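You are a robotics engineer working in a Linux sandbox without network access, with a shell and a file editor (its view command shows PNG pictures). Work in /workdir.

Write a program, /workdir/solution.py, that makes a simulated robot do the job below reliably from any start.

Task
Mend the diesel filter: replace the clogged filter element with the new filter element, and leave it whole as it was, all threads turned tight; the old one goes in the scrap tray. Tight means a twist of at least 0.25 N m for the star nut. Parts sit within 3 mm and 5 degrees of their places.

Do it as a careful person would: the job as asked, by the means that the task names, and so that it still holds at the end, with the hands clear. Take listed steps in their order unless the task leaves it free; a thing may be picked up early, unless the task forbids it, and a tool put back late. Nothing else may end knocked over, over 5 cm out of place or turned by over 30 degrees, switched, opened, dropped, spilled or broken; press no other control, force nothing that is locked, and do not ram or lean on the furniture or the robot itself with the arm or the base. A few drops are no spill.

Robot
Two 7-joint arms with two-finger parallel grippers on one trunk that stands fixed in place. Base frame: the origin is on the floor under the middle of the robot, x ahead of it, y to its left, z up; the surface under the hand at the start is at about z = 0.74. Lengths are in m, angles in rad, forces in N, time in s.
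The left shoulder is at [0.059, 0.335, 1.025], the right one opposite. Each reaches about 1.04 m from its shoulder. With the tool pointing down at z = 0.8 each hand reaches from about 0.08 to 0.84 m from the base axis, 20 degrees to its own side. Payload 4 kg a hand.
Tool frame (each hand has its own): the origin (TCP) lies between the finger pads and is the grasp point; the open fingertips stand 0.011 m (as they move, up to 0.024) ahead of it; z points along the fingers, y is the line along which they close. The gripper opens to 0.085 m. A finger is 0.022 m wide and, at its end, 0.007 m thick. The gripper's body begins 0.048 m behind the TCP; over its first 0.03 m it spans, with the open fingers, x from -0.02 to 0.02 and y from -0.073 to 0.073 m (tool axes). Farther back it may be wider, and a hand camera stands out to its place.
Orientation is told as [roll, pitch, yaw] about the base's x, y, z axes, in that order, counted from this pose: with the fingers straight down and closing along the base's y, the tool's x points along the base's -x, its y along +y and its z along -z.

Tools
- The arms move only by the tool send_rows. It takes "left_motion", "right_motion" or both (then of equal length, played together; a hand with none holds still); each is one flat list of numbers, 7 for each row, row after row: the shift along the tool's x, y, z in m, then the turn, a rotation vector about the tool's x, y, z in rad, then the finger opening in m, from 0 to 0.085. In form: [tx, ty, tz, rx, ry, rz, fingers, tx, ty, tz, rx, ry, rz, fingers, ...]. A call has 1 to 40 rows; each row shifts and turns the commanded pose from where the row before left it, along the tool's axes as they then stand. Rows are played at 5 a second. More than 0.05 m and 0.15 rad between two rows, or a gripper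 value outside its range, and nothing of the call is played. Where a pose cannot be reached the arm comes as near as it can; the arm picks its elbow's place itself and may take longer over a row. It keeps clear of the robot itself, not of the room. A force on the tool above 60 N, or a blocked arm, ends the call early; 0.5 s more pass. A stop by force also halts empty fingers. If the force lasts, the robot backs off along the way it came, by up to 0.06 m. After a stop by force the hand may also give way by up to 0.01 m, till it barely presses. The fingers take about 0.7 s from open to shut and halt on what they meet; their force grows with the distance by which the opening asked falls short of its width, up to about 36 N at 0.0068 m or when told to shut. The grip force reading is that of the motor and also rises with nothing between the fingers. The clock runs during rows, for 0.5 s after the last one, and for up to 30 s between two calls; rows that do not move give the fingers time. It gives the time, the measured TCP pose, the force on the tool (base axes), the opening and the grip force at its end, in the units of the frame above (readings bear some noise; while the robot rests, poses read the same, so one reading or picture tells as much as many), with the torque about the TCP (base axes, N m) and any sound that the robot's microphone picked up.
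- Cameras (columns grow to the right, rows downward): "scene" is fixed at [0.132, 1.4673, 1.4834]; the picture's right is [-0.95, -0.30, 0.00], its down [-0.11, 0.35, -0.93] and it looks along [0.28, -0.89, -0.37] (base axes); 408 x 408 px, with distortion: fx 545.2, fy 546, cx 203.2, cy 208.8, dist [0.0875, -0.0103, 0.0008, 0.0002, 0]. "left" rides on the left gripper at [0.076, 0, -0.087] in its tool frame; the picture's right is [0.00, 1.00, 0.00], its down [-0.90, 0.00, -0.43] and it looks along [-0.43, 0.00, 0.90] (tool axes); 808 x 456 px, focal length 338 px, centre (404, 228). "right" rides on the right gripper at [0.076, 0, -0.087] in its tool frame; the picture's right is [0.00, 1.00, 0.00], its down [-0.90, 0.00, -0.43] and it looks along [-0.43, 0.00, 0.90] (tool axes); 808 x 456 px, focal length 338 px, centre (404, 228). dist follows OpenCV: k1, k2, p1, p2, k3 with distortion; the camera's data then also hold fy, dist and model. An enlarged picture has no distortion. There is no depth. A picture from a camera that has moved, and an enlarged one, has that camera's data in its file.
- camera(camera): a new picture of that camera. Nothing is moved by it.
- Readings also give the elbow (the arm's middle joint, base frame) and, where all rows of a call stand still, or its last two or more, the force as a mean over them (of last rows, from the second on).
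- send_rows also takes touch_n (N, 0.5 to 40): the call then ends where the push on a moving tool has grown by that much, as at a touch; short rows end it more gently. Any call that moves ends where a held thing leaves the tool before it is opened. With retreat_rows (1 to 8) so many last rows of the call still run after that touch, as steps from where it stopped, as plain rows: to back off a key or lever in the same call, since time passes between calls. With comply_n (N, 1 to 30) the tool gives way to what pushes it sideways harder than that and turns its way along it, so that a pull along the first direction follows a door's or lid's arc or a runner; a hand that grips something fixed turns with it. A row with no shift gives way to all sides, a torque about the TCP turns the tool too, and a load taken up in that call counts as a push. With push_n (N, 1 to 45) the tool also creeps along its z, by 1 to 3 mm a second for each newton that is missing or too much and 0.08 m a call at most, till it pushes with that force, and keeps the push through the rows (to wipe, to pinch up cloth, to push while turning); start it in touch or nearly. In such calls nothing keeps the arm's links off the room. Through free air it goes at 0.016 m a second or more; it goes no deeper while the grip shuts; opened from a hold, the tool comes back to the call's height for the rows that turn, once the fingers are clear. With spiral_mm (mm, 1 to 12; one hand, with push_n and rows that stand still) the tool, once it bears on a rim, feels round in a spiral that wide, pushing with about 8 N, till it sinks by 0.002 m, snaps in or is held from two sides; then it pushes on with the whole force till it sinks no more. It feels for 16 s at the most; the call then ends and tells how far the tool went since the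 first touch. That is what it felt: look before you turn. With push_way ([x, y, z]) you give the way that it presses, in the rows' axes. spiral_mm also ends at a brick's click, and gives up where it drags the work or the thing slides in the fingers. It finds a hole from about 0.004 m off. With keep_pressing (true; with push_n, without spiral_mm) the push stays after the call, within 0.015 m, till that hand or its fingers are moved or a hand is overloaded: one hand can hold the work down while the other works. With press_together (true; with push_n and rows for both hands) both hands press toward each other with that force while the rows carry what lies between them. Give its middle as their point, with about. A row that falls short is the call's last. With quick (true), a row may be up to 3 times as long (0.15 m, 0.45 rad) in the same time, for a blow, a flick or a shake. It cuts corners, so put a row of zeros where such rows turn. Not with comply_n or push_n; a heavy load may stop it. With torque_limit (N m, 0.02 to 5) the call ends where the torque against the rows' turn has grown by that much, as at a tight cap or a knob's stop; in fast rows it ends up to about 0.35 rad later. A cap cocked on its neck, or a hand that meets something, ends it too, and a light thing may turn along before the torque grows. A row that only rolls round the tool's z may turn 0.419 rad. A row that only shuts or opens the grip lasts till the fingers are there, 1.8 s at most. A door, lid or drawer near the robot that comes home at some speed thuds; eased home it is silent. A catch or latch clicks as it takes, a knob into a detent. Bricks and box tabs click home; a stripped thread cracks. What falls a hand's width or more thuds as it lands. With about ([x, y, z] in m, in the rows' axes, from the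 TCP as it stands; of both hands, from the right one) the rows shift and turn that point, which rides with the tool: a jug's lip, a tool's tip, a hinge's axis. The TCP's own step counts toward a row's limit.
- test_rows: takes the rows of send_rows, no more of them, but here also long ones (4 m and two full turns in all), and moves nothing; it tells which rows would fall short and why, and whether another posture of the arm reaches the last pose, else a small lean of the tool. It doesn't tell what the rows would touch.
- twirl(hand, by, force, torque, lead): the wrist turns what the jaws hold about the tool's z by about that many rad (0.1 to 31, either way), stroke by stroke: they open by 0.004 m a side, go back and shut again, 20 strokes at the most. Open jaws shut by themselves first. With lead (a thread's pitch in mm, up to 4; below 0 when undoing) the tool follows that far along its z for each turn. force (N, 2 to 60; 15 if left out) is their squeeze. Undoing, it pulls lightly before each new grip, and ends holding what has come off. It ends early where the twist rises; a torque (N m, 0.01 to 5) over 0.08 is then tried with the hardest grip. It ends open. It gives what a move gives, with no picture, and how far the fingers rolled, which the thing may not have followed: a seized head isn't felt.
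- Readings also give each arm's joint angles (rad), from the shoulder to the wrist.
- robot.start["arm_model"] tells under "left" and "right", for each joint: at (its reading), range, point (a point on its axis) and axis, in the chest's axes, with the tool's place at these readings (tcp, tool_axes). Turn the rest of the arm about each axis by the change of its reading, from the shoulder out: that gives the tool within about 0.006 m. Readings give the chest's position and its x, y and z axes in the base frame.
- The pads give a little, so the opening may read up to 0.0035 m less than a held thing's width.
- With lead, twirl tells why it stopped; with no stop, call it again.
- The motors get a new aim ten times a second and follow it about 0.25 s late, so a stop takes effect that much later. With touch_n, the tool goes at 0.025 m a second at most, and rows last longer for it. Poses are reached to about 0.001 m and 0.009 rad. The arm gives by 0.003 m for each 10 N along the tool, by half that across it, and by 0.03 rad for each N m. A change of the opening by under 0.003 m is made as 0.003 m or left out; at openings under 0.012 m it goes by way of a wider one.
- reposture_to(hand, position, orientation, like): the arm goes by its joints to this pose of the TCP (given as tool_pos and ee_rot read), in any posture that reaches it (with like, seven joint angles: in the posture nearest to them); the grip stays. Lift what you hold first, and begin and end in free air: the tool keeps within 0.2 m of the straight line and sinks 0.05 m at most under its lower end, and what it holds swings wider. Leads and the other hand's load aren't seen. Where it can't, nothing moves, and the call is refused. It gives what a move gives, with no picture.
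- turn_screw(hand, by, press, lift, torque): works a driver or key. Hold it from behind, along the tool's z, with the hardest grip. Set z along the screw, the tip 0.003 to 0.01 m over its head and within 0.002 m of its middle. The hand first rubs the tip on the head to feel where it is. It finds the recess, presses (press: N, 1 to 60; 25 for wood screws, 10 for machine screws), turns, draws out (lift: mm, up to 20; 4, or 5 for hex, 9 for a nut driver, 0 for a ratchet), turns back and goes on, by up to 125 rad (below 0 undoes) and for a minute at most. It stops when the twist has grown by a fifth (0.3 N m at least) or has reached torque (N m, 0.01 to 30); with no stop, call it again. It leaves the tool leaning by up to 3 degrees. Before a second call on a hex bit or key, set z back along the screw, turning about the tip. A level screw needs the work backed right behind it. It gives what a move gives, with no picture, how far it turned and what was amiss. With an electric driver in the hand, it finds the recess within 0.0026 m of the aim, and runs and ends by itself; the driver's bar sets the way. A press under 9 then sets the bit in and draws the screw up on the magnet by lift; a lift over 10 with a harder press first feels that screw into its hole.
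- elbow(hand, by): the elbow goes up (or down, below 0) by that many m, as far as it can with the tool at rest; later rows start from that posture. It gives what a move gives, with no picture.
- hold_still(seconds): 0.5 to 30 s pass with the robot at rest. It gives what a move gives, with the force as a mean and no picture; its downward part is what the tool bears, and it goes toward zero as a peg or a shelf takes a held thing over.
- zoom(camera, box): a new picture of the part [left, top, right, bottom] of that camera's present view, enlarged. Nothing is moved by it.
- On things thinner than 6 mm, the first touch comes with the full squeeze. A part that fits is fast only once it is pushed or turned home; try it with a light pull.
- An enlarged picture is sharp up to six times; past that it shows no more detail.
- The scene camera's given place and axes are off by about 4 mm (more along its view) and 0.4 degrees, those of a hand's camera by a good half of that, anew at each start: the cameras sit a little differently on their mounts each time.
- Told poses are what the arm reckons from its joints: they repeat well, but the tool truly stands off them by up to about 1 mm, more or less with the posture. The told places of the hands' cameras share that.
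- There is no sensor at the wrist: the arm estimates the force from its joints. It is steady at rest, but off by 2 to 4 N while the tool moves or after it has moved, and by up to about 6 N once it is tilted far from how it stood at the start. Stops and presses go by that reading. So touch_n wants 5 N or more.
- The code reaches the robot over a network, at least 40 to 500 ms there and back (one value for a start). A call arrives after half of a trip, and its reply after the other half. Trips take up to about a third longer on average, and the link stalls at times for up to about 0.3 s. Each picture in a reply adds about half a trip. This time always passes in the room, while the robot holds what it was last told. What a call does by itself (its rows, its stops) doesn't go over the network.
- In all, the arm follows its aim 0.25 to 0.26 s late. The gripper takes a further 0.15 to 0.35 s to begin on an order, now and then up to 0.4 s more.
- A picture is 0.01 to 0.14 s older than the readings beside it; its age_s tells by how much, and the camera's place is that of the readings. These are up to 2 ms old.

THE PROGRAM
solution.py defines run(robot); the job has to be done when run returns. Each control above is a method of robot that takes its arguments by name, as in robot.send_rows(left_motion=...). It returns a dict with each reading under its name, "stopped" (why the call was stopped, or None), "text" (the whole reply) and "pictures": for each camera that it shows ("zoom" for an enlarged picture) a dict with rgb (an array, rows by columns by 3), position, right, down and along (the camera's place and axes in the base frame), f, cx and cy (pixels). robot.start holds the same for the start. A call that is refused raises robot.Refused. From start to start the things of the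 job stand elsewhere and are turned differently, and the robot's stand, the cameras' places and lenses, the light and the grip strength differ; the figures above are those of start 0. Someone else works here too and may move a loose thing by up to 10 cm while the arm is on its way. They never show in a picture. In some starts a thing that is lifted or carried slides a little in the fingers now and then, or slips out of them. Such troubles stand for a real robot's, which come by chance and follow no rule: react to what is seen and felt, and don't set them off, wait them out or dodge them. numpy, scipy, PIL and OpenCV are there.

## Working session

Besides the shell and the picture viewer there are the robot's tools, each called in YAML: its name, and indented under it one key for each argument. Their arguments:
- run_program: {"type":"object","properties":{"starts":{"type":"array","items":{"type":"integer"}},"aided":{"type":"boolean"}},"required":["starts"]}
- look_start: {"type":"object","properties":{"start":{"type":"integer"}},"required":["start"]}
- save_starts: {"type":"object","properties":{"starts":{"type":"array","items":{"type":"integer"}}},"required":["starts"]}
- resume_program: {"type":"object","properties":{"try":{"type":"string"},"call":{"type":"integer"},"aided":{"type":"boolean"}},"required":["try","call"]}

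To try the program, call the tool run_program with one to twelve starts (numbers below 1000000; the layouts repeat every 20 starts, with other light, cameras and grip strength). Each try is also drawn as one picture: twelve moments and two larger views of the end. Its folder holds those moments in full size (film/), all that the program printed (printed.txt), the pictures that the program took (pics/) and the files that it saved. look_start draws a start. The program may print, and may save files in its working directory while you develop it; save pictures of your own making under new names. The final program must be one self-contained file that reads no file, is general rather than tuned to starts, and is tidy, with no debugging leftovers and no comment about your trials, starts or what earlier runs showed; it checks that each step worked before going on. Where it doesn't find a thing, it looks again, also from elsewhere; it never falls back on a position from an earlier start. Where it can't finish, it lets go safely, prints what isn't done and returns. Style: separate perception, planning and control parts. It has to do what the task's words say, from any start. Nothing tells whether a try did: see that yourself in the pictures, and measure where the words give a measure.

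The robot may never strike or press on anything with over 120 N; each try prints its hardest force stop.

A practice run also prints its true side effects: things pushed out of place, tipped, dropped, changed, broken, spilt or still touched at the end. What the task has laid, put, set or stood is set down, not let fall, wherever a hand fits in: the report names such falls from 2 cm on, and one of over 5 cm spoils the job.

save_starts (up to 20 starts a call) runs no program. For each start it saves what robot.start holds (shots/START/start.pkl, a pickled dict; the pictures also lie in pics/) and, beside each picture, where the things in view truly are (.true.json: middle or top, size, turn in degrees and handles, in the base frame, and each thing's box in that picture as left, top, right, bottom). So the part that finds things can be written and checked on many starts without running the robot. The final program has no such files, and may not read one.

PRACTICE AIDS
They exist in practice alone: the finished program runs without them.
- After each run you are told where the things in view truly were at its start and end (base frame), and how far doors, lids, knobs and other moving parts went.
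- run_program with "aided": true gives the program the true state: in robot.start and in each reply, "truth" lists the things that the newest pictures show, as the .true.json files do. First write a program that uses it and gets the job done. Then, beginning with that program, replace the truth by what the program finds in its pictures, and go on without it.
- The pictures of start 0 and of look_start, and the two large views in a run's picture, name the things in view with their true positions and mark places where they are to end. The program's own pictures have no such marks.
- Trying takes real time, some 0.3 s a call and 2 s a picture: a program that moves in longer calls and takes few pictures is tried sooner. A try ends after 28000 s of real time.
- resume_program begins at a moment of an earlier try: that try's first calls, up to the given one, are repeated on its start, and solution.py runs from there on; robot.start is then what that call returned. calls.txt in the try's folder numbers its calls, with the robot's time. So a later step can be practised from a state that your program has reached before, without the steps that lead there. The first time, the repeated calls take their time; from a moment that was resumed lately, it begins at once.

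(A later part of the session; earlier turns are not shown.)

```bash
cd /workdir; sed -n 1,295p src/f_job.py
```

```text
# ======================================================================================
# The job
# ======================================================================================

ATTEMPTS = 6
CARRY_STEP = 0.042      # per row
TOUCH = 6.0             # N
NUT_PRESS = 2 * MM      # bearing down on the nut keeps the filter from turning with it
WANTED_TWIST = 0.5      # N m; tight is 0.25, and the reading is coarse
LEAST_TWIST = 0.33
CLOCKWISE, ANTICLOCKWISE = 1, -1


class Mender:
    """Takes the filter apart, changes its element and puts it together, checking each step."""

    def __init__(self, robot):
        self.arm, self.spare_arm = Arm(robot, "left"), Arm(robot, "right")
        self.eye = Eye(robot, self.arm)
        self.scene = None
        self.held, self.in_hand = None, None
        self.lost = {}
        self.idle_twists = [0.0]    # what the arm reads after turning a nut that runs freely

    def steps(self):
        return [("find the filter, the new element and the tray", self.survey),
                ("take off the star nut", lambda: self.take_off(NUT)),
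                ("take off the dome", lambda: self.take_off(DOME)),
                ("take off the pressure plate with its spring", lambda: self.take_off(PLATE)),
                ("put the clogged element in the scrap tray", self.scrap),
                ("fit the new element", lambda: self.put_on(NEW_ELEMENT)),
                ("fit the pressure plate", lambda: self.put_on(PLATE)),
                ("see that the spring sits on the pressure plate", self.fit_spring),
                ("fit the dome", lambda: self.put_on(DOME)),
                ("screw the star nut tight", self.fasten),
                ("check that the clogged element is still in the tray", self.scrap)]

    def attempt(self, step):
        """Does a step, and begins it anew after a setback; after every second one, with a fresh grip."""
        reason = None
        if self.scene:
            self.scene.obstacles.clear()
        for trial in range(ATTEMPTS):
            try:
                if trial:
                    print(f"Trying again: {reason}.")
                    self.regroup()
                    if trial % 2 == 0:
                        self.park()
                return step()
            except Setback as setback:
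                reason = setback
        raise Unfinished(reason)

    def regroup(self):
        """Gets the hand clear after a setback. A loose part that is still held stays in it."""
        if self.carries():
            return self.arm.rise_to(self.safe_height)
        if self.held is not None:
            self.lost[self.held] = self.foot
        self.held = None
        self.arm.set_fingers(FULL_OPENING)
        self.arm.wait(1.0)
        self.arm.unwind()
        self.arm.rise_to(self.safe_height)
        if self.lost:
            self.follow_filter()
        for part, near in list(self.lost.items()):
            self.search(part, near)
            del self.lost[part]
            for other, pose in self.scene.loose(but=part):
                if flat_distance(pose.p, self.scene.places[part].p) < 0.15:
                    self.sight(other)

    def withdraw(self):
        """Sets down what is held, if that can be done, and takes the hand up and away."""
        try:
            if self.carries():
                self.attempt(self.park)
        finally:
            if self.carries():
                self.arm.feel(self.arm.aim.shifted(-0.25 * UP), TOUCH)
            self.held = None
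            self.arm.set_fingers(FULL_OPENING)
            self.arm.unwind()
            self.arm.rise_to(0.98)
            self.arm.move(within_reach(self.arm.aim.at_height(1.1)))

    # ---- Looking ---------------------------------------------------------------------

    def look(self, part, close_on=None):
        """A Finder for a new picture in which to seek the part, enlarged round a pose if given."""
        screens = self.scene.screens(but=part) if self.scene else []
        if self.held not in (None, part):
            screens.append(Body(self.held.shape, self.arm.pose @ self.in_hand))
        return self.eye.look(screens, close_on and Body(part.shape, close_on))

    def glance(self, part, radius=12 * MM):
        """Seeks the part close to its known pose and records it. Gives its pose, or None."""
        known = self.scene.places[part]
        pose = self.look(part, known).locate(part, known, radius, NUT.period / 2)
        if pose is None:
            return None
        self.scene.record(part, pose)
        return self.scene.places[part]

    def detect(self, finder, part, near, radius, hint=None):
        """The poses that the picture allows for the part, on the stud or loose, the likeliest first."""
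        found = finder.locate_loose(part, near, radius, self.scene.floor)
        found.append(hint and finder.locate(part, hint, 6 * MM, 0.15))
        if part.seat and flat_distance(near, self.scene.filter.p) < radius:
            for lift in np.arange(0, BOWL.height - part.seat, 7.5 * MM):
                pose = finder.locate(part, self.scene.seat(part).shifted(lift * UP), 4 * MM, TURN)
                if pose is not None and flat_distance(pose.p, self.scene.filter.p) < 4 * MM:
                    found.append(pose)
        return finder.ranked(part, found, lambda pose: self.scene.credit(part, pose))

    def scan(self, part, near, radius):
        """Seeks the part round this place, makes sure by an enlarged picture and records it."""
        for guess in self.detect(self.look(part), part, near, radius)[:3]:
            for pose in self.detect(self.look(part, guess), part, part.middle(guess), 25 * MM, guess):
                self.scene.record(part, pose)
                return pose
        return None

    def tour(self, near):
        """Takes the camera to one viewpoint after another: round this place, then over the bench."""
        for point in ([] if near is None else [near]) + sweep_points():
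            for tool in viewpoints(point):
                if self.held is not None:
                    tool = within_reach(Pose(tool.p, rotation((tool.yaw - self.arm.aim.yaw) * UP) @ self.arm.aim.R))
                self.arm.travel(tool, self.safe_height)
                yield point

    def search(self, part, near):
        """Looks for a part from elsewhere, and records it."""
        if not any(self.scan(part, point, 0.25) for point in self.tour(near)):
            raise Unfinished(f"the {part.name} was not found")

    def sight(self, part):
        """Updates a part's pose: from where the hand is if it can, else from elsewhere."""
        if self.glance(part) is not None:
            return
        if part in self.scene.mounted:
            self.sight_filter()
        if self.scan(part, self.scene.places[part].p, 0.14) is None:
            self.search(part, self.scene.places[part].p)

    def sight_filter(self):
        """Updates the filter's pose. Tells whether it still stood about where it was."""
        whole, known = assembly(self.scene.mounted), self.scene.filter
        pose = self.look(BOWL, known).locate(whole, known, 12 * MM, 0.3)
        pose = pose or self.look(BOWL).locate(whole, known, 0.14, TURN)
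        self.scene.move_filter(pose or self.search_filter(whole, known.p))
        return pose is not None and flat_distance(pose.p, known.p) < 12 * MM

    def follow_filter(self):
        """Looks whether the filter was pushed along, and updates its pose if so."""
        known = self.scene.filter
        self.arm.travel(next(viewpoints(known.p)), self.safe_height)
        pose = self.look(BOWL, known).locate(assembly(self.scene.mounted), known, 60 * MM, 0.5)
        if pose is not None and flat_distance(pose.p, known.p) > 3 * MM:
            self.scene.move_filter(pose)

    def filter_in_place(self):
        """Whether the base plate's colour shows where it was, as far as that is in sight."""
        seen, blue = self.look(BOWL).share("blue", self.scene.filter.to_world(BOWL.patch))
        return blue >= 0.6 * seen - 0.05

    def search_filter(self, whole, near):
        for point in self.tour(near):
            pose = self.look(BOWL).locate(whole, Pose(at_height(point, BOARD_TOP)), 0.3, TURN)
            if pose is not None:
                return pose
        raise Unfinished("the filter was not found")

    def sight_held(self):
        """Measures how the held part lies in the fingers."""
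        tool = self.arm.pose
        guess = tool @ self.in_hand
        finder = self.eye.look(close_on=Body(self.held.shape, guess))
        pose = finder.locate_held(self.held, guess, tool.R[:, 1])
        if pose is not None:
            self.in_hand = tool.inverse() @ pose
        elif not self.grips(self.held):
            raise Setback(f"the {self.held.name} is no longer in the fingers")

    def survey(self):
        first = Finder(self.eye.first, self.eye.palette)
        self.arm.unwind()
        self.spare_arm.unwind()
        if self.scene is None:
            whole = assembly([OLD_ELEMENT, PLATE, DOME, NUT])
            pose = first.locate(whole, Pose(at_height(sweep_points()[0], BOARD_TOP)), 0.45, TURN)
            self.scene = Scene((pose or self.search_filter(whole, None)).at_height(BOARD_TOP))
            self.spare_arm.move(aside_pose(self.scene, self.spare_arm.turn))
        scene = self.scene
        self.calibrate()
        self.find_board(first)
        for part in (NEW_ELEMENT, TRAY):
            first.screens = scene.screens(but=part)
            poses = self.detect(first, part, scene.filter.p, 0.42)
            if poses:
                scene.record(part, poses[0])
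            else:
                self.search(part, scene.filter.p)

    def calibrate(self):
        scene, sightings = self.scene, []
        for tool in calibration_poses(scene):
            self.arm.travel(tool, self.safe_height)
            finder = self.look(BOWL, scene.filter)
            pose = finder.locate(assembly(scene.mounted), scene.filter, 25 * MM, 0.1)
            if pose is None:
                self.sight_filter()
                raise Setback("the filter wasn't where it was seen")
            sightings.append((finder, pose))
        scene.move_filter(self.eye.calibrate(sightings, scene.mounted, BOARD_TOP))

    def find_board(self, first):
        guess = self.scene.filter.at_height(BENCH_HEIGHT)
        for finder in chain([first], self.overviews()):
            self.scene.board = finder.locate(BOARD, guess, 0.18, 0.08)
            if self.scene.board is not None:
                return self.eye.palette.adapt(finder.view, self.scene.board)
        raise Unfinished("the board under the filter was not found")

    def overviews(self):
        """New pictures of the filter's surroundings, for as long as more are asked for."""
        return (self.look(BOARD) for _ in self.tour(self.scene.filter.p))

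    # ---- Picking up and setting down -------------------------------------------------

    @property
    def safe_height(self):
        """The height of the TCP at which the hand and its load pass over the filter."""
        if self.held is None:
            return 0.97
        return self.scene.stud_tip[2] + self.held.clearance - (self.arm.aim.R @ self.in_hand.p)[2]

    @property
    def foot(self):
        return self.arm.pose.to_world(self.in_hand.p)

    def grips(self, part):
        return self.arm.opening == 0 and abs(self.arm.width - part.grip_width) < 4 * MM

    def carries(self):
        return self.held is not None and self.grips(self.held) and self.held not in self.scene.mounted

    def hover_over(self, part, wanted_turn):
        """Brings the open hand above the part, following it if it was moved. Gives the wrist's turn."""
        for _ in range(ATTEMPTS):
            expected = self.scene.places[part]
            turn, _ = choose_turn(self.scene, part, expected, wanted_turn)
            self.arm.travel(hover_pose(part, expected, turn), self.safe_height)
            self.arm.unwind()
            self.arm.set_fingers(open_width(part))
            self.sight(part)
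            pose = self.scene.places[part]
            as_expected = np.linalg.norm(part.middle(pose) - part.middle(expected)) < 12 * MM
            if as_expected and (pose.is_fallen or self.arm.aim.p[2] < 0.98):
                return turn
        raise Setback(f"the hand didn't get above the {part.name}")

    def approach(self, part, wanted_turn):
        """Hovers over the part, after making it stand where it can be taken. Gives the wrist's turn."""
        for _ in range(ATTEMPTS):
            turn = self.hover_over(part, wanted_turn)
            pose = self.scene.places[part]
            turn, gap = choose_turn(self.scene, part, pose, turn)
            if part in self.scene.mounted or (gap > 0 and pose.lean < 0.1):
                return turn
            self.stand_up(part)
        raise Unfinished(f"the {part.name} doesn't stand where the hand can take it")

    def lower_to(self, target, allowance, force=TOUCH, step=4 * MM):
        """Lowers the tool gently to this pose. Tells whether it got to within the allowance."""
        for _ in range(4):
            before = self.arm.pose.p[2]
            touched = self.arm.feel(target, force, step)
            reached = self.arm.pose.p[2]
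            if not touched or reached < target.p[2] + allowance:
                return True
            if before - reached < 1.5 * MM:
                break
        return False

    def lower_round(self, part, tool):
        """Lowers the open fingers to this pose, and notes where they were if they meet something."""
        if not self.lower_to(tool, 3 * MM):
            tips = self.arm.pose.to_world([(0, side * (self.arm.width / 2 + 3 * MM), 10 * MM) for side in (1, -1)])
            self.scene.obstacles += [(x, y, MM, z) for x, y, z in tips]
            raise Setback(f"the fingers met something on the way to the {part.name}")
```

```bash
cd /workdir; sed -n 366,650p src/f_job.py
```

```text
    def park(self, spot=None):
        """Stands the held part on this spot, or on one that it looks for."""
        part = self.held
        if part is None:
            return
        spot = self.free_spots(part)[0] if spot is None else spot
        turn, _ = choose_turn(self.scene, part, Pose(spot), self.arm.turn)
        self.carry(spot + 25 * MM * UP, turn)
        if not self.set_down(spot, turn):
            self.scene.obstacles.append((*spot[:2], 30 * MM, self.foot[2]))
            raise Setback(f"something was in the way of the {part.name}")
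        self.sight(part)

    def take_off(self, part):
        if part in self.scene.mounted or self.held is part:
            spot = self.free_spots(part)[0]
            self.pick(part, choose_turn(self.scene, part, Pose(spot), 0.0)[0])
            self.park(spot)

    def scrap(self):
        """Stands the clogged element in the tray, unless it is seen there."""
        scene = self.scene
        if self.held is None:
            self.arm.travel(next(viewpoints(scene.places[TRAY].p)), self.safe_height)
            self.sight(TRAY)
            if OLD_ELEMENT not in scene.mounted and self.is_scrapped():
                return
        self.pick(OLD_ELEMENT, TRAY_TURN)
        for _ in range(3):
            self.carry(scrap_spot(scene) + 45 * MM * UP, TRAY_TURN)
            self.sight(TRAY)
            if flat_distance(scrap_spot(scene), self.foot) < 15 * MM:
                break
        else:
            raise Setback("the clogged element didn't get above the tray")
        if not self.set_down(scrap_spot(scene), TRAY_TURN):
            raise Setback("something was in the way over the tray")
        if not self.is_scrapped():
            raise Setback("the clogged element isn't in the tray")

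    def is_scrapped(self):
        self.sight(OLD_ELEMENT)
        return self.scene.is_scrapped()

    # ---- Parts that have fallen ------------------------------------------------------

    def stand_up(self, part):
        """Moves a loose part to a free spot and tips it towards upright, then sees how it rests."""
        spots = self.free_spots(part)
        self.hover_over(part, 0.0)
        plan = self.choose_tipping(part, spots)
        if plan is None:
            return self.shove(part)
        grasp, put = plan
        self.arm.set_fingers(open_width(part.fallen))
        self.arm.travel(drawn_back(grasp).shifted(30 * MM * UP), TIPPING_HEIGHT)
        self.lower_round(part, drawn_back(grasp))
        self.lower_round(part, grasp)
        self.lost[part] = put.p
        self.scene.remove(part)
        self.shut_on(part.fallen)
        try:
            self.arm.move(grasp.shifted(20 * MM * UP), step=0.01)
            self.arm.travel(put.shifted(25 * MM * UP), TIPPING_HEIGHT)
        finally:
            if self.grips(part.fallen):
                self.lower_to(self.arm.aim.at_height(put.p[2] - 10 * MM), 15 * MM, step=3 * MM)
        self.regroup()

    def choose_tipping(self, part, spots):
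        """The best grasp and setting-down pose for tipping the part that the arm can reach, or None."""
        for grasp, puts in islice(tipping_plans(self.scene, part, spots), 40):
            way_in = [*route(self.arm.aim, drawn_back(grasp), TIPPING_HEIGHT), grasp]
            if puts and self.arm.can_move(*way_in):
                for put in puts[:8]:
                    if self.arm.can_move(*way_in, *route(grasp, put, TIPPING_HEIGHT)):
                        return grasp, put
        return None

    def shove(self, part):
        """Gently pushes a cornered part into the open with the shut fingers."""
        for start, end in islice(shoves(self.scene, part), 40):
            if self.arm.can_move(*route(self.arm.aim, drawn_back(start), TIPPING_HEIGHT), start, end):
                break
        else:
            raise Unfinished(f"the {part.name} lies where the hand can't take it")
        self.arm.set_fingers(0.0)
        self.arm.travel(drawn_back(start).shifted(30 * MM * UP), TIPPING_HEIGHT)
        self.lower_round(part, drawn_back(start))
        self.lower_round(part, start)
        self.lost[part] = end.p
        self.scene.remove(part)
        self.arm.feel(end, TOUCH)
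        self.arm.move(self.arm.aim.shifted(10 * MM * unit(start.p - end.p)))
        self.arm.move(drawn_back(self.arm.aim))
        self.arm.rise_to(self.safe_height)
        self.regroup()

    # ---- Putting parts on the stud ---------------------------------------------------

    def sight_stud(self, part, turn):
        """Measures where the stud is, with the hand turned as it will be for this part."""
        for _ in range(ATTEMPTS):
            self.arm.travel(stud_view(self.scene, part, turn, self.held is not None), self.safe_height)
            if self.sight_filter():
                return
        raise Setback("the filter wasn't found at rest")

    def start_on_stud(self, part, wanted_turn):
        """Fetches the part and lowers it until the stud's tip has entered its hole."""
        turn = wanted_turn
        if self.held is not part:
            turn, _ = choose_turn(self.scene, part, self.scene.places[part], wanted_turn)
        for trial in range(4):
            self.sight_stud(part, turn)
            self.pick(part, turn)
            if self.enter_stud(part, turn, groping=trial > 0) and (trial or self.filter_in_place()):
                return
            self.arm.rise_to(self.safe_height)
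        raise Setback(f"the {part.name} didn't go on the stud")

    def enter_stud(self, part, turn, groping):
        tip = self.scene.stud_tip
        self.carry(tip + part.clearance * UP, turn)
        self.sight_held()
        self.carry(tip + 5 * MM * UP, turn)
        entered = tip - (part.mouth + (1.7 * MM if part is NUT else 6 * MM)) * UP
        target = carrying_pose(part, self.in_hand, entered - 6 * MM * UP, turn)
        if self.lower_to(target, 6 * MM, TOUCH - 1, step=4 * MM if part.mouth else 2 * MM):
            return True
        if groping:
            self.arm.feel_for_hole()
        return self.foot[2] < entered[2]

    def put_on(self, part):
        scene = self.scene
        if not scene.is_seated(part):
            self.start_on_stud(part, 0.0)
            self.lower_to_seat(part)
            scene.record(part, scene.seat(part))
            self.release()
            self.arm.move(self.arm.aim.at_height(0.97), step=0.02)
            self.sight(part)
        if not scene.is_seated(part):
            raise Setback(f"the {part.name} isn't down on its seat")

    def lower_to_seat(self, part):
        """Takes the part down the stud. One that lands on a rim is eased, to centre itself when let go."""
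        seated = self.arm.pose.p[2] - self.foot[2] + self.scene.seat(part).p[2]
        palm_over_stud = self.scene.stud_tip[2] - 45 * MM
        if not self.lower_to(self.arm.aim.at_height(max(seated - 5 * MM, palm_over_stud)), 18 * MM, step=3 * MM):
            raise Setback(f"the {part.name} stuck on the stud")
        if self.arm.pose.p[2] > max(seated, palm_over_stud) + 4 * MM:
            self.arm.move(self.arm.aim.shifted(2 * MM * UP))

    def fit_spring(self):
        """The spring travels on its plate. If it isn't seen standing there, it is found and put back."""
        if self.held is None and SPRING not in self.scene.places:
            self.hover_over(PLATE, self.arm.turn)
            seat = self.scene.seat(SPRING)
            if self.look(SPRING, self.scene.places[PLATE]).locate(SPRING, seat, 5 * MM) is not None:
                return
            self.search(SPRING, seat.p)
        self.put_on(SPRING)
        self.centre_spring()
        self.scene.remove(SPRING)

    def centre_spring(self):
        """Pinches the spring from two sides in turn, so that it drops round the plate's spigot."""
        for turn in (0.0, TURN / 4):
            tool = grasp_pose(SPRING, self.scene.seat(SPRING), turn)
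            self.arm.travel(tool.at_height(0.95), 0.95)
            self.lower_round(SPRING, tool)
            self.shut_on(SPRING)
            self.arm.set_fingers(open_width(SPRING))
        self.arm.rise_to(self.safe_height)

    # ---- The star nut ----------------------------------------------------------------

    @property
    def nut_height(self):
        """How far above its seat the nut was last seen."""
        return self.scene.places[NUT].p[2] - self.scene.seat(NUT).p[2]

    @property
    def nut_axis(self):
        return self.in_hand.p * [1, 1, 0]

    def grip_nut(self, way):
        """Grips the nut on the stud, with the wrist wound back for a stroke that way."""
        if self.held is NUT and abs(self.in_hand.p[0]) > 2.5 * MM:
            self.release()
        if self.held is not NUT:
            return self.grasp(NUT, way * GRASP_TURN)
        self.arm.set_fingers(open_width(NUT))
        self.arm.roll(-way * NUT.period * ((WRIST_TURN - way * self.arm.turn) // NUT.period), self.nut_axis)
        pose = self.glance(NUT, 8 * MM)
        if pose is None or flat_distance(pose.p, self.foot) > 5 * MM:
            raise Setback("the star nut isn't between the fingers")
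        if abs(self.arm.aim.p[2] - pose.p[2] - NUT.grip_height) > 2 * MM:
            self.arm.move(self.arm.aim.at_height(pose.p[2] + NUT.grip_height))
        self.shut_on(NUT)
        self.in_hand.p[2] = self.arm.pose.p[2] - pose.p[2]

    def stroke_left(self, way):
        return min(way * self.arm.turn + WRIST_TURN - 0.15, 4 * NUT.period)

    def turn_nut(self, angle, press=NUT_PRESS, **options):
        """Turns the held nut along its thread, clockwise above 0. Tells whether its twist rose."""
        return self.arm.roll(angle, self.nut_axis, NUT_PITCH * angle / TURN, press, **options)

    def thread_holds(self):
        """Pulls lightly at the held nut. Tells whether it stayed on the stud."""
        at_rest = self.arm.aim
        holds = self.arm.feel(at_rest.shifted(7 * MM * UP), TOUCH - 1, step=1.5 * MM)
        if holds:
            self.arm.move(at_rest)
        return holds

    def unscrew(self):
        """Turns the nut until it comes off with a light pull, and ends holding it."""
        for _ in range(14):
            self.grip_nut(ANTICLOCKWISE)
            self.turn_nut(-self.stroke_left(ANTICLOCKWISE))
            if self.nut_height > NUT_TRAVEL - 2 * MM and not self.thread_holds():
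                return
        raise Unfinished("the star nut didn't come off")

    def fasten(self):
        scene = self.scene
        if NUT not in scene.mounted:
            self.start_on_stud(NUT, GRASP_TURN)
            scene.record(NUT, self.arm.pose @ self.in_hand)
            self.turn_nut(self.stroke_left(CLOCKWISE))
            if not self.thread_holds():
                scene.remove(NUT)
                raise Setback("the star nut didn't catch its thread")
        if not any(self.screw_stroke() for _ in range(16)):
            raise Unfinished("the star nut didn't get tight")
        self.release()
        self.arm.move(self.arm.aim.shifted(45 * MM * UP), step=0.015)
        self.sight(NUT)
        if not scene.is_seated(NUT):
            raise Unfinished("the star nut is tight before it is down on the dome")

    def screw_stroke(self):
        """One clockwise stroke of the wrist, slow near the seat. Tells whether it left the nut tight."""
        self.grip_nut(CLOCKWISE)
        pace = dict(step=0.135, torque_limit=0.35) if self.nut_height < 2.2 * MM else dict(torque_limit=0.5)
        while self.stroke_left(CLOCKWISE) > 0.1 and self.turn_nut(self.stroke_left(CLOCKWISE), **pace):
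            if self.tighten():
                return True
        self.idle_twists.append(self.arm.twist)
        return False

    def tighten(self):
        """Turns on in small steps while the twist rises. Tells whether the nut is tight."""
        self.arm.move(self.arm.aim.at_height(self.arm.aim.p[2] - NUT_PRESS))
        idle, twists = max(np.median(self.idle_twists), 0.0), [0.0]
        while len(twists) < 9 and not (len(twists) > 4 and max(twists[-3:]) < 0.2):
            self.turn_nut(0.04, press=0.0)
            twists.append(self.arm.twist - idle)
            if min(twists[-2:]) > WANTED_TWIST:
                return True
        self.arm.move(self.arm.aim.shifted(NUT_PRESS * UP))
        return np.mean(twists[-3:]) > LEAST_TWIST


def run(robot):
    mender = Mender(robot)
    steps = mender.steps()
    try:
        while steps:
            mender.attempt(steps[0][1])
            steps.pop(0)
        print("The filter is mended.")
    except (Unfinished, Setback, robot.Refused) as problem:
        print(f"Stopped: {problem}. Not done: {'; '.join(name for name, _ in steps)}.")
    try:
        mender.withdraw()
    except (Unfinished, Setback, robot.Refused) as problem:
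        print(f"The hand may not be clear: {problem}.")
```

```bash
cd /workdir; cat src/c_perception.py
```

```text
# ======================================================================================
# Perception
# ======================================================================================

REACHES = (2 * MM, MM, 0.6 * MM)      # how far from the model a fit seeks edges, round by round
WIDE_REACHES = (4 * MM, 2.5 * MM, 1.5 * MM, MM, 0.6 * MM)


@dataclass
class Body:
    """A shape at a pose; `slack` is how far a fit may shift and turn it (0 holds it fixed)."""
    shape: Shape
    pose: Pose
    slack: tuple = (0,) * 6


class View:
    """A picture and its camera. For a hand camera, `tool` and `opening` place the fingers,
    and `mount` is the camera's shift and turn from its told place, in the tool's axes."""

    def __init__(self, picture, tool=None, opening=0.0, mount=np.zeros(6)):
        self.rgb = cv2.GaussianBlur(picture["rgb"].astype(np.float32), (0, 0), 0.8)
        self.vivid = 3 * self.rgb - 2 * self.rgb.mean(2, keepdims=True)     # edges of hue outweigh those of shade
        self.told = Pose(picture["position"], np.column_stack([picture[k] for k in ("right", "down", "along")]))
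        self.focal = picture["f"]
        self.centre = np.array([picture["cx"], picture["cy"]])
        self.tool = tool
        self.set_mount(mount)
        self.clear = np.zeros(self.rgb.shape[:2], np.uint8)
        self.clear[3:-3, 3:-3] = 1
        if tool is not None:
            for corners in finger_blocks(opening):
                outline = cv2.convexHull(self.project(tool.to_world(corners)).astype(np.int32))
                cv2.fillConvexPoly(self.clear, outline, 0)

    def camera_with(self, mount):
        if self.tool is None:
            return self.told
        return self.told.nudged((np.reshape(mount, (2, 3)) @ self.tool.R.T).ravel())

    def set_mount(self, mount):
        self.mount = np.array(mount)
        self.camera = self.camera_with(mount)

    def project(self, points, camera=None):
        local = (camera or self.camera).to_local(points)
        return local[..., :2] / np.maximum(local[..., 2:], 0.01) * self.focal + self.centre

    def pixel_size(self, point):
        return float(np.linalg.norm(point - self.camera.p)) / self.focal

    def shows(self, pixels):
        return sample(self.clear, pixels, cv2.INTER_NEAREST) > 0

    def normals(self, points, tangents):
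        along = unit(self.project(points + 0.1 * MM * tangents) - self.project(points))
        return np.stack([-along[..., 1], along[..., 0]], -1)

    def nearest_edges(self, pixels, normals, reach):
        """Offset along each normal to the likeliest edge within `reach` pixels, and its contrast."""
        steps = np.arange(-np.ceil(reach) - 1.5, np.ceil(reach) + 1.6, 0.5)
        colours = sample(self.vivid, pixels[:, None] + steps[:, None] * normals[:, None])
        contrast = np.linalg.norm(colours[:, 2:] - colours[:, :-2], axis=2) / (colours[:, 1:-1].mean(2) + 40)
        before, middle, after = contrast[:, :-2], contrast[:, 1:-1], contrast[:, 2:]
        steps = steps[2:-2]
        merit = (middle >= before) * (middle > after) * middle / (middle + 0.1) * np.exp(-(steps / reach) ** 2)
        best = np.arange(len(pixels)), merit.argmax(1)
        bend = np.minimum(before[best] - 2 * middle[best] + after[best], -1e-6)
        offsets = steps[best[1]] + np.clip(0.25 * (before[best] - after[best]) / bend, -0.5, 0.5)
        return offsets, middle[best] * (merit[best] > 0)

    def edge_directions(self, blur):
        """Per pixel, the doubled angle of the edge normal as a vector, long for clear edges."""
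        smooth = cv2.GaussianBlur(self.vivid, (0, 0), max(0.4, 0.4 * blur))
        dx, dy = (cv2.Sobel(smooth, -1, *order) / (8 * (smooth.mean(2, keepdims=True) + 40))
                  for order in ((1, 0), (0, 1)))
        doubled = np.dstack([(dx * dx - dy * dy).sum(2), (2 * dx * dy).sum(2)])
        doubled /= np.linalg.norm(doubled, axis=2, keepdims=True) + 0.06 ** 2
        return cv2.GaussianBlur(doubled * self.clear[..., None], (0, 0), 0.7 * blur)


def sample(image, pixels, how=cv2.INTER_LINEAR):
    """The image's values at any array of (column, row) places; 0 outside."""
    places = np.asarray(pixels, np.float32).reshape(-1, 2)
    padded = np.pad(places, ((0, 512 - len(places) % 512), (0, 0))).reshape(-1, 512, 2)
    values = cv2.remap(image, padded, None, how).reshape(-1, *image.shape[2:])
    return values[:len(places)].reshape(np.shape(pixels)[:-1] + image.shape[2:])


def finger_reach(opening):
    """How far the fingertips stand ahead of the TCP."""
    return (8 + 13 * np.sqrt(max(0.0, 1 - (opening / 0.086) ** 2))) * MM


def finger_blocks(opening):
    """Corners, in the tool's frame, of the blocks that enclose the fingers and their links."""
    pad, tip = opening / 2 / MM, finger_reach(opening) / MM
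    sections = np.array([(tip + 1, 12, pad - 1, pad + 9), (tip - 12, 13, pad - 1, pad + 16),
                         (tip - 36, 14, pad - 1, pad + 20), (tip - 38, 21, pad - 6, pad + 25),
                         (-55, 22, 0, 75)])
    for side in (1, -1):
        for pair in zip(sections, sections[1:]):
            yield MM * np.array([(x, side * y, z) for z, half, *span in pair for x in (-half, half) for y in span])


def in_sight(points, view, screens):
    """Which points the picture shows, with these bodies in the way."""
    seen = view.shows(view.project(points))
    for screen in screens:
        seen &= ~screen.shape.hides(screen.pose.to_local(points), screen.pose.to_local(view.camera.p), 1.5 * MM)
    return seen


def facing_edges(body, view):
    """The body's edge points and tangents that it doesn't itself hide, in the base frame."""
    eye = body.pose.to_local(view.camera.p)
    points, tangents = body.shape.edges(eye)
    free = ~body.shape.hides(points, eye, -0.5 * MM)
    return body.pose.to_world(points[free]), tangents[free] @ body.pose.R.T


def facing_patch(part, pose, view):
    """The points for reading the part's colour that it doesn't itself hide, in the base frame."""
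    return pose.to_world(part.patch[~part.shape.hides(part.patch, pose.to_local(view.camera.p), -3 * MM)])


def match_edges(body, view, screens, reach):
    """Pairs the body's visible edge points with edges of the picture up to `reach` away."""
    points, tangents = facing_edges(body, view)
    seen = in_sight(points, view, screens)
    points, normals = points[seen], view.normals(points[seen], tangents[seen])
    pixels = view.project(points)
    offsets, contrast = view.nearest_edges(pixels, normals, max(2.0, reach / view.pixel_size(body.pose.p)))
    return body.pose.to_local(points), normals, np.sum(pixels * normals, 1) + offsets, offsets, contrast


def fit(bodies, views, screens=(), reaches=REACHES, mount_slack=(0,) * 6):
    """Moves the bodies, and the camera's mount if it has slack, onto the pictures' edges."""
    starts = [body.pose for body in bodies]
    mount = views[0].mount
    slack = np.array([body.slack for body in bodies] + [mount_slack], float)

    def changes(scaled):
        change = np.zeros_like(slack)
        change[slack > 0] = scaled * slack[slack > 0]
        return change

    def misfit(scaled):
        change = changes(scaled)
        errors = []
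        for index, view, (points, normals, found, _, contrast) in matches:
            pixels = view.project(starts[index].nudged(change[index]).to_world(points),
                                  view.camera_with(mount + change[-1]))
            error = np.sum(pixels * normals, 1) - found
            errors.append(np.sign(error) * np.sqrt(np.log1p((error / softness) ** 2)) * contrast / (contrast + 0.1))
        return np.concatenate(errors + [scaled])

    scaled = np.zeros(np.count_nonzero(slack))
    for reach in reaches:
        softness = max(0.7, 0.4 * reach / views[0].pixel_size(starts[0].p))
        matches = [(index, view, match_edges(body, view, [*screens, *bodies[:index], *bodies[index + 1:]], reach))
                   for index, body in enumerate(bodies) for view in views]
        scaled = least_squares(misfit, scaled, x_scale="jac", ftol=1e-4, max_nfev=15).x
        change = changes(scaled)
        for body, start, step in zip(bodies, starts, change):
            body.pose = start.nudged(step)
        for view in views:
            view.set_mount(mount + change[-1])


def support(body, view, screens=()):
    """Of the body's edge samples: how many the picture confirms, how many it shows, and how many face it."""
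    _, _, _, offsets, contrast = match_edges(body, view, screens, MM)
    close = abs(offsets) < max(1.0, 0.35 * MM / view.pixel_size(body.pose.p))
    confirmed = np.sum(close * np.clip(contrast / 0.06 - 0.5, 0, 1))
    return confirmed, max(len(offsets), 20), len(facing_edges(body, view)[0])


class Palette:
    """Tells the colours of the job apart by their tint against that of the wooden board."""

    RANGES = {"wood": (-0.08, 0.25, -0.25, 0.3), "brass": (-0.35, -0.06, -0.6, -0.03),
              "dark": (-0.3, -0.08, 0.14, 0.45), "green": (-2, -0.35, -0.4, 0.3),
              "blue": (-2, -0.3, 0.45, 2), "red": (0.4, 3, -0.2, 0.6), "yellow": (-0.1, 0.3, -1.9, -0.3),
              "soot": (-0.3, 0.2, -0.1, 0.45), "steel": (-0.3, -0.04, 0.07, 0.45)}

    def __init__(self, view):
        """Until the board is found, its tint is judged by the bench, which fills the view and is greyer."""
        self.wood = np.median(self.tint(view.rgb[view.clear > 0]), 0) + [0.01, -0.08]
        self.brightness = np.median(view.rgb[view.clear > 0, 1])

    @staticmethod
    def tint(colours):
        return np.log((colours[..., ::2] + 4) / (colours[..., 1:2] + 4))

    def adapt(self, view, board):
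        pixels = view.project(board.to_world(BOARD.patch))
        self.wood = np.median(self.tint(sample(view.rgb, pixels[view.shows(pixels)])), 0)

    def mask(self, colour, view):
        """Where the picture has this colour. Brass also counts where it glares; steel only as wire."""
        red, blue = np.moveaxis(self.tint(view.rgb) - self.wood, -1, 0)
        low_red, high_red, low_blue, high_blue = self.RANGES[colour]
        within = (low_red < red) & (red < high_red) & (low_blue < blue) & (blue < high_blue)
        glare = view.rgb[..., :2].min(-1) > min(235, 1.7 * self.brightness)
        if colour == "steel":
            return self._near_wires(view, within) * view.clear
        return np.float32(within | glare if colour == "brass" else within & ~glare) * view.clear

    @staticmethod
    def _near_wires(view, within):
        """The surroundings of the thin, bright lines that lie within this mask, lettering on blue apart."""
        width = int(4 * MM / view.pixel_size(at_height(view.camera.p, BOARD_TOP))) | 1
        disc = cv2.getStructuringElement(cv2.MORPH_ELLIPSE, (width + 2, width + 2))
        ground = cv2.morphologyEx(view.rgb, cv2.MORPH_OPEN, disc)
        wires = within & (view.rgb[..., 2] > 1.2 * ground[..., 2] + 8) & (ground[..., 2] < 1.15 * ground[..., 0])
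        return cv2.dilate(np.float32(wires), disc)


class Finder:
    """Finds parts in one picture, in which the bodies `screens` may hide them."""

    def __init__(self, view, palette, screens=()):
        self.view, self.screens = view, list(screens)
        self.mask = cache(lambda colour: palette.mask(colour, view))
        self.directions = cache(view.edge_directions)

    def locate(self, part, guess, radius, spread=0.0, lean=0.0, floor=None):
        """The part's pose within `radius` and `spread` (of yaw) of the guess, or None.
        The search follows the heights that `floor` tells, if that is given."""
        model, found = part.seen_as(guess), []
        lean = max(lean, 0.2 * guess.is_fallen)
        slack = (10 * MM, 10 * MM, 3 * MM, lean, lean, 0.2 if model.period else 0)
        count = 4 if radius > 20 * MM else 1
        for pose in self._candidates(model, guess, radius, min(spread, model.period / 2), count, floor):
            body = Body(model.shape, pose, slack)
            fit([body], [self.view], self.screens, WIDE_REACHES if lean > 0.1 else REACHES)
            found.append(body.pose)
        return next(iter(self.ranked(part, found)), None)

    def locate_loose(self, part, near, radius, floor):
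        """The poses, standing or lying, that the picture allows for the part round this place."""
        spot = at_height(near, floor(near))
        found = [self.locate(part, Pose(spot), radius, TURN, floor=floor)
                 or self.locate(part, Pose(spot), radius, TURN, 0.2, floor)]
        for lean, spin in part.rests:
            axes = Rotation.from_euler("zy", (spin, lean), degrees=True).as_matrix()
            found.append(self.locate(part, part.resting(axes, spot), radius, TURN, floor=floor))
        return found

    def ranked(self, part, poses, weight=lambda pose: 1.0):
        """Those of the poses (or None) that the picture confirms, the best first and one for each place."""
        merits = {pose: self.merit(part, pose) * weight(pose) for pose in poses if pose is not None}
        kept = []
        for pose in sorted(merits, key=merits.get, reverse=True):
            apart = all(flat_distance(part.middle(pose), part.middle(other)) > 20 * MM for other in kept)
            if merits[pose] > 0 and apart:
                kept.append(pose)
        return kept

    def merit(self, part, pose):
        """How well the picture confirms the part at this pose; 0 where it doesn't."""
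        part = part.seen_as(pose)
        confirmed, shown, facing = support(Body(part.shape, pose), self.view, self.screens)
        points = facing_patch(part, pose, self.view)
        points = points[in_sight(points, self.view, self.screens)]
        coloured = np.sum(sample(self.mask(part.colour), self.view.project(points))) / max(len(points), 3)
        sure = confirmed > part.least_support * shown and shown > part.least_visible * facing and coloured > 0.45
        return (confirmed - 0.4 * shown) * sure

    def _candidates(self, part, guess, radius, spread, count, floor=None):
        """The best poses of a grid search by colour and edge direction, narrowed step by step."""
        pixel = self.view.pixel_size(guess.p)
        step = max(min(radius / 20, part.radius / 8), min(1.5 * pixel, radius / 4))
        run = np.arange(-round(radius / step), round(radius / step) + 1) * step
        x, y = np.meshgrid(run, run)
        shifts = np.dstack([x, y, 0 * x])[np.hypot(x, y) <= radius + step / 2]
        middle = Pose(guess.to_world(part.height / 2 * UP))
        if floor:
            shifts[:, 2] = floor(middle.p + shifts) - floor(middle.p)
        colour = self._colour_shares(part, guess, shifts)
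        shifts = shifts[colour > 0.25 * colour.max()]
        if not len(shifts):
            return
        turns = min(12 if guess.is_fallen else 7, int(np.ceil(spread * part.radius / max(step, 2 * MM))))
        poses = [Pose.upright(middle.p, yaw) @ middle.inverse() @ guess
                 for yaw in np.linspace(-spread, spread, 2 * turns + 1)]
        directions = self.directions(max(round(step / pixel), 1))
        scores = np.array([self._scores(part, pose, shifts, directions) for pose in poses])
        for _ in range(count):
            turn, cell = np.unravel_index(scores.argmax(), scores.shape)
            if scores[turn, cell] <= 0:
                return
            pose = poses[turn].shifted(shifts[cell])
            around = np.linalg.norm(shifts - shifts[cell], axis=1) < max(3 * step, 10 * MM)
            scores[max(turn - 2, 0):turn + 3, around] = 0
            if step > 1.6 * pixel:
                yield from self._candidates(part, pose, 3 * step, 1.2 * spread / max(turns, 1), 1)
            else:
                yield pose

    def _colour_shares(self, part, pose, shifts):
        points = facing_patch(part, pose, self.view)[::1 + len(part.patch) // 24] + shifts[:, None]
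        return sample(self.mask(part.colour), self.view.project(points)).sum(1) / max(points.shape[1], 1)

    def _scores(self, part, pose, shifts, directions):
        view = self.view
        colour = self._colour_shares(part, pose, shifts)
        likely = colour > min(0.4, 0.6 * colour.max())
        points, tangents = facing_edges(Body(part.shape, pose), view)
        stride = 1 + len(points) // 100
        points = points[::stride] + shifts[likely, None]
        x, y = np.moveaxis(view.normals(points, tangents[::stride]), -1, 0)
        found = sample(directions, view.project(points))
        scores = np.zeros(len(shifts))
        scores[likely] = np.mean(found[..., 0] * (x * x - y * y) + found[..., 1] * 2 * x * y, 1) + 0.15 * colour[likely]
        return scores

    def locate_held(self, part, guess, closing_axis):
        """The pose of a part in the fingers, which may have slid down or swung about their closing axis."""
        middle = part.grip_height * UP
        for swing in (0, 0.1, -0.1, 0.2, -0.2, 0.35, -0.35):
            axes = rotation(swing * closing_axis) @ guess.R
            swung = Pose(guess.to_world(middle) - axes @ middle, axes)
            found = [self.locate(part, swung.shifted(-slide * UP), 8 * MM, 0.3, lean=0.1)
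                     for slide in np.arange(0, part.clearance + MM, 5 * MM)]
            found = self.ranked(part, found, lambda pose: np.exp(-abs(pose.p[2] - guess.p[2]) / (60 * MM)))
            if not found:
                continue
            pose = found[0]
            if np.linalg.norm(pose.R[:, 2] - guess.R[:, 2]) * part.height < 0.8 * MM:
                unswung = rotation(np.cross(pose.R[:, 2], guess.R[:, 2])) @ pose.R
                return self.locate(part, Pose(pose.p, unswung), 2 * MM) or pose
            return pose
        return None

    def share(self, colour, points):
        """For each row of points: how many of them show, and how many show this colour (as shares)."""
        seen = in_sight(points.reshape(-1, 3), self.view, self.screens).reshape(points.shape[:-1])
        return seen.mean(-1), np.mean(seen * sample(self.mask(colour), self.view.project(points)), -1)


class Eye:
    """The hand camera of an arm."""

    def __init__(self, robot, arm):
        self.robot, self.arm = robot, arm
        self.mount = np.zeros(6)
        self.first = View(robot.start["pictures"][arm.side], arm.pose, arm.width)
        self.palette = Palette(self.first)
        self.in_tool = arm.pose.inverse() @ self.first.told

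    def look(self, screens=(), close_on=None):
        """A Finder for a new picture: the whole one, or one enlarged on the body `close_on`."""
        box = self._box_round(close_on) if close_on else None
        if box:
            picture = self.robot.zoom(camera=self.arm.side, box=box)["pictures"]["zoom"]
        else:
            picture = self.robot.camera(camera=self.arm.side)["pictures"][self.arm.side]
        return Finder(View(picture, self.arm.pose, self.arm.width, self.mount), self.palette, screens)

    def _box_round(self, body):
        size = np.array(self.first.rgb.shape[1::-1])
        pixels = self.first.project(body.pose.to_world(body.shape.loops[:, :3]), self.arm.pose @ self.in_tool)
        low, high = np.clip(pixels.min(0) - 25, 0, size), np.clip(pixels.max(0) + 25, 0, size)
        share = max(np.max((high - low) / size), 0.45)
        if share > 0.9:
            return None
        corner = np.clip((low + high - share * size) / 2, 0, (1 - share) * size)
        return [int(value) for value in (*corner, *(corner + share * size))]

    def calibrate(self, sightings, mounted, foot_height):
        """Sets the camera's mount from (finder, filter pose) pairs taken with the wrist turned
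        differently, and gives the filter's pose. Only the true mount lets them all agree."""
        views = [finder.view for finder, _ in sightings]
        middle = at_height(np.mean([pose.p for _, pose in sightings], 0), foot_height)
        shift = np.mean([(middle - pose.p) @ finder.view.tool.R for finder, pose in sightings], 0)
        for view in views:
            view.set_mount(np.r_[shift, 0, 0, 0])
        mount_slack = (3 * MM,) * 3 + (0.004,) * 3
        standing = (5 * MM, 5 * MM, 0.2 * MM, 0, 0, 0.1)
        bodies = [Body(assembly(mounted).shape, Pose(middle, sightings[0][1].R), standing)]
        fit(bodies, views, reaches=np.array([4, 2.5, 1.5, 1]) * MM, mount_slack=mount_slack)
        nut = Finder(views[-1], self.palette).locate(NUT, bodies[0].pose.shifted(NUT.seat * UP), 6 * MM, TURN)
        if nut is not None:
            bodies = [Body(assembly(mounted[:-1]).shape, bodies[0].pose, standing),
                      Body(NUT.shape, Pose(at_height(nut.p, foot_height + NUT.seat), nut.R), standing)]
            fit(bodies, views, mount_slack=mount_slack)
        self.mount = views[0].mount
        self.first.set_mount(self.mount)
        return bodies[0].pose
```

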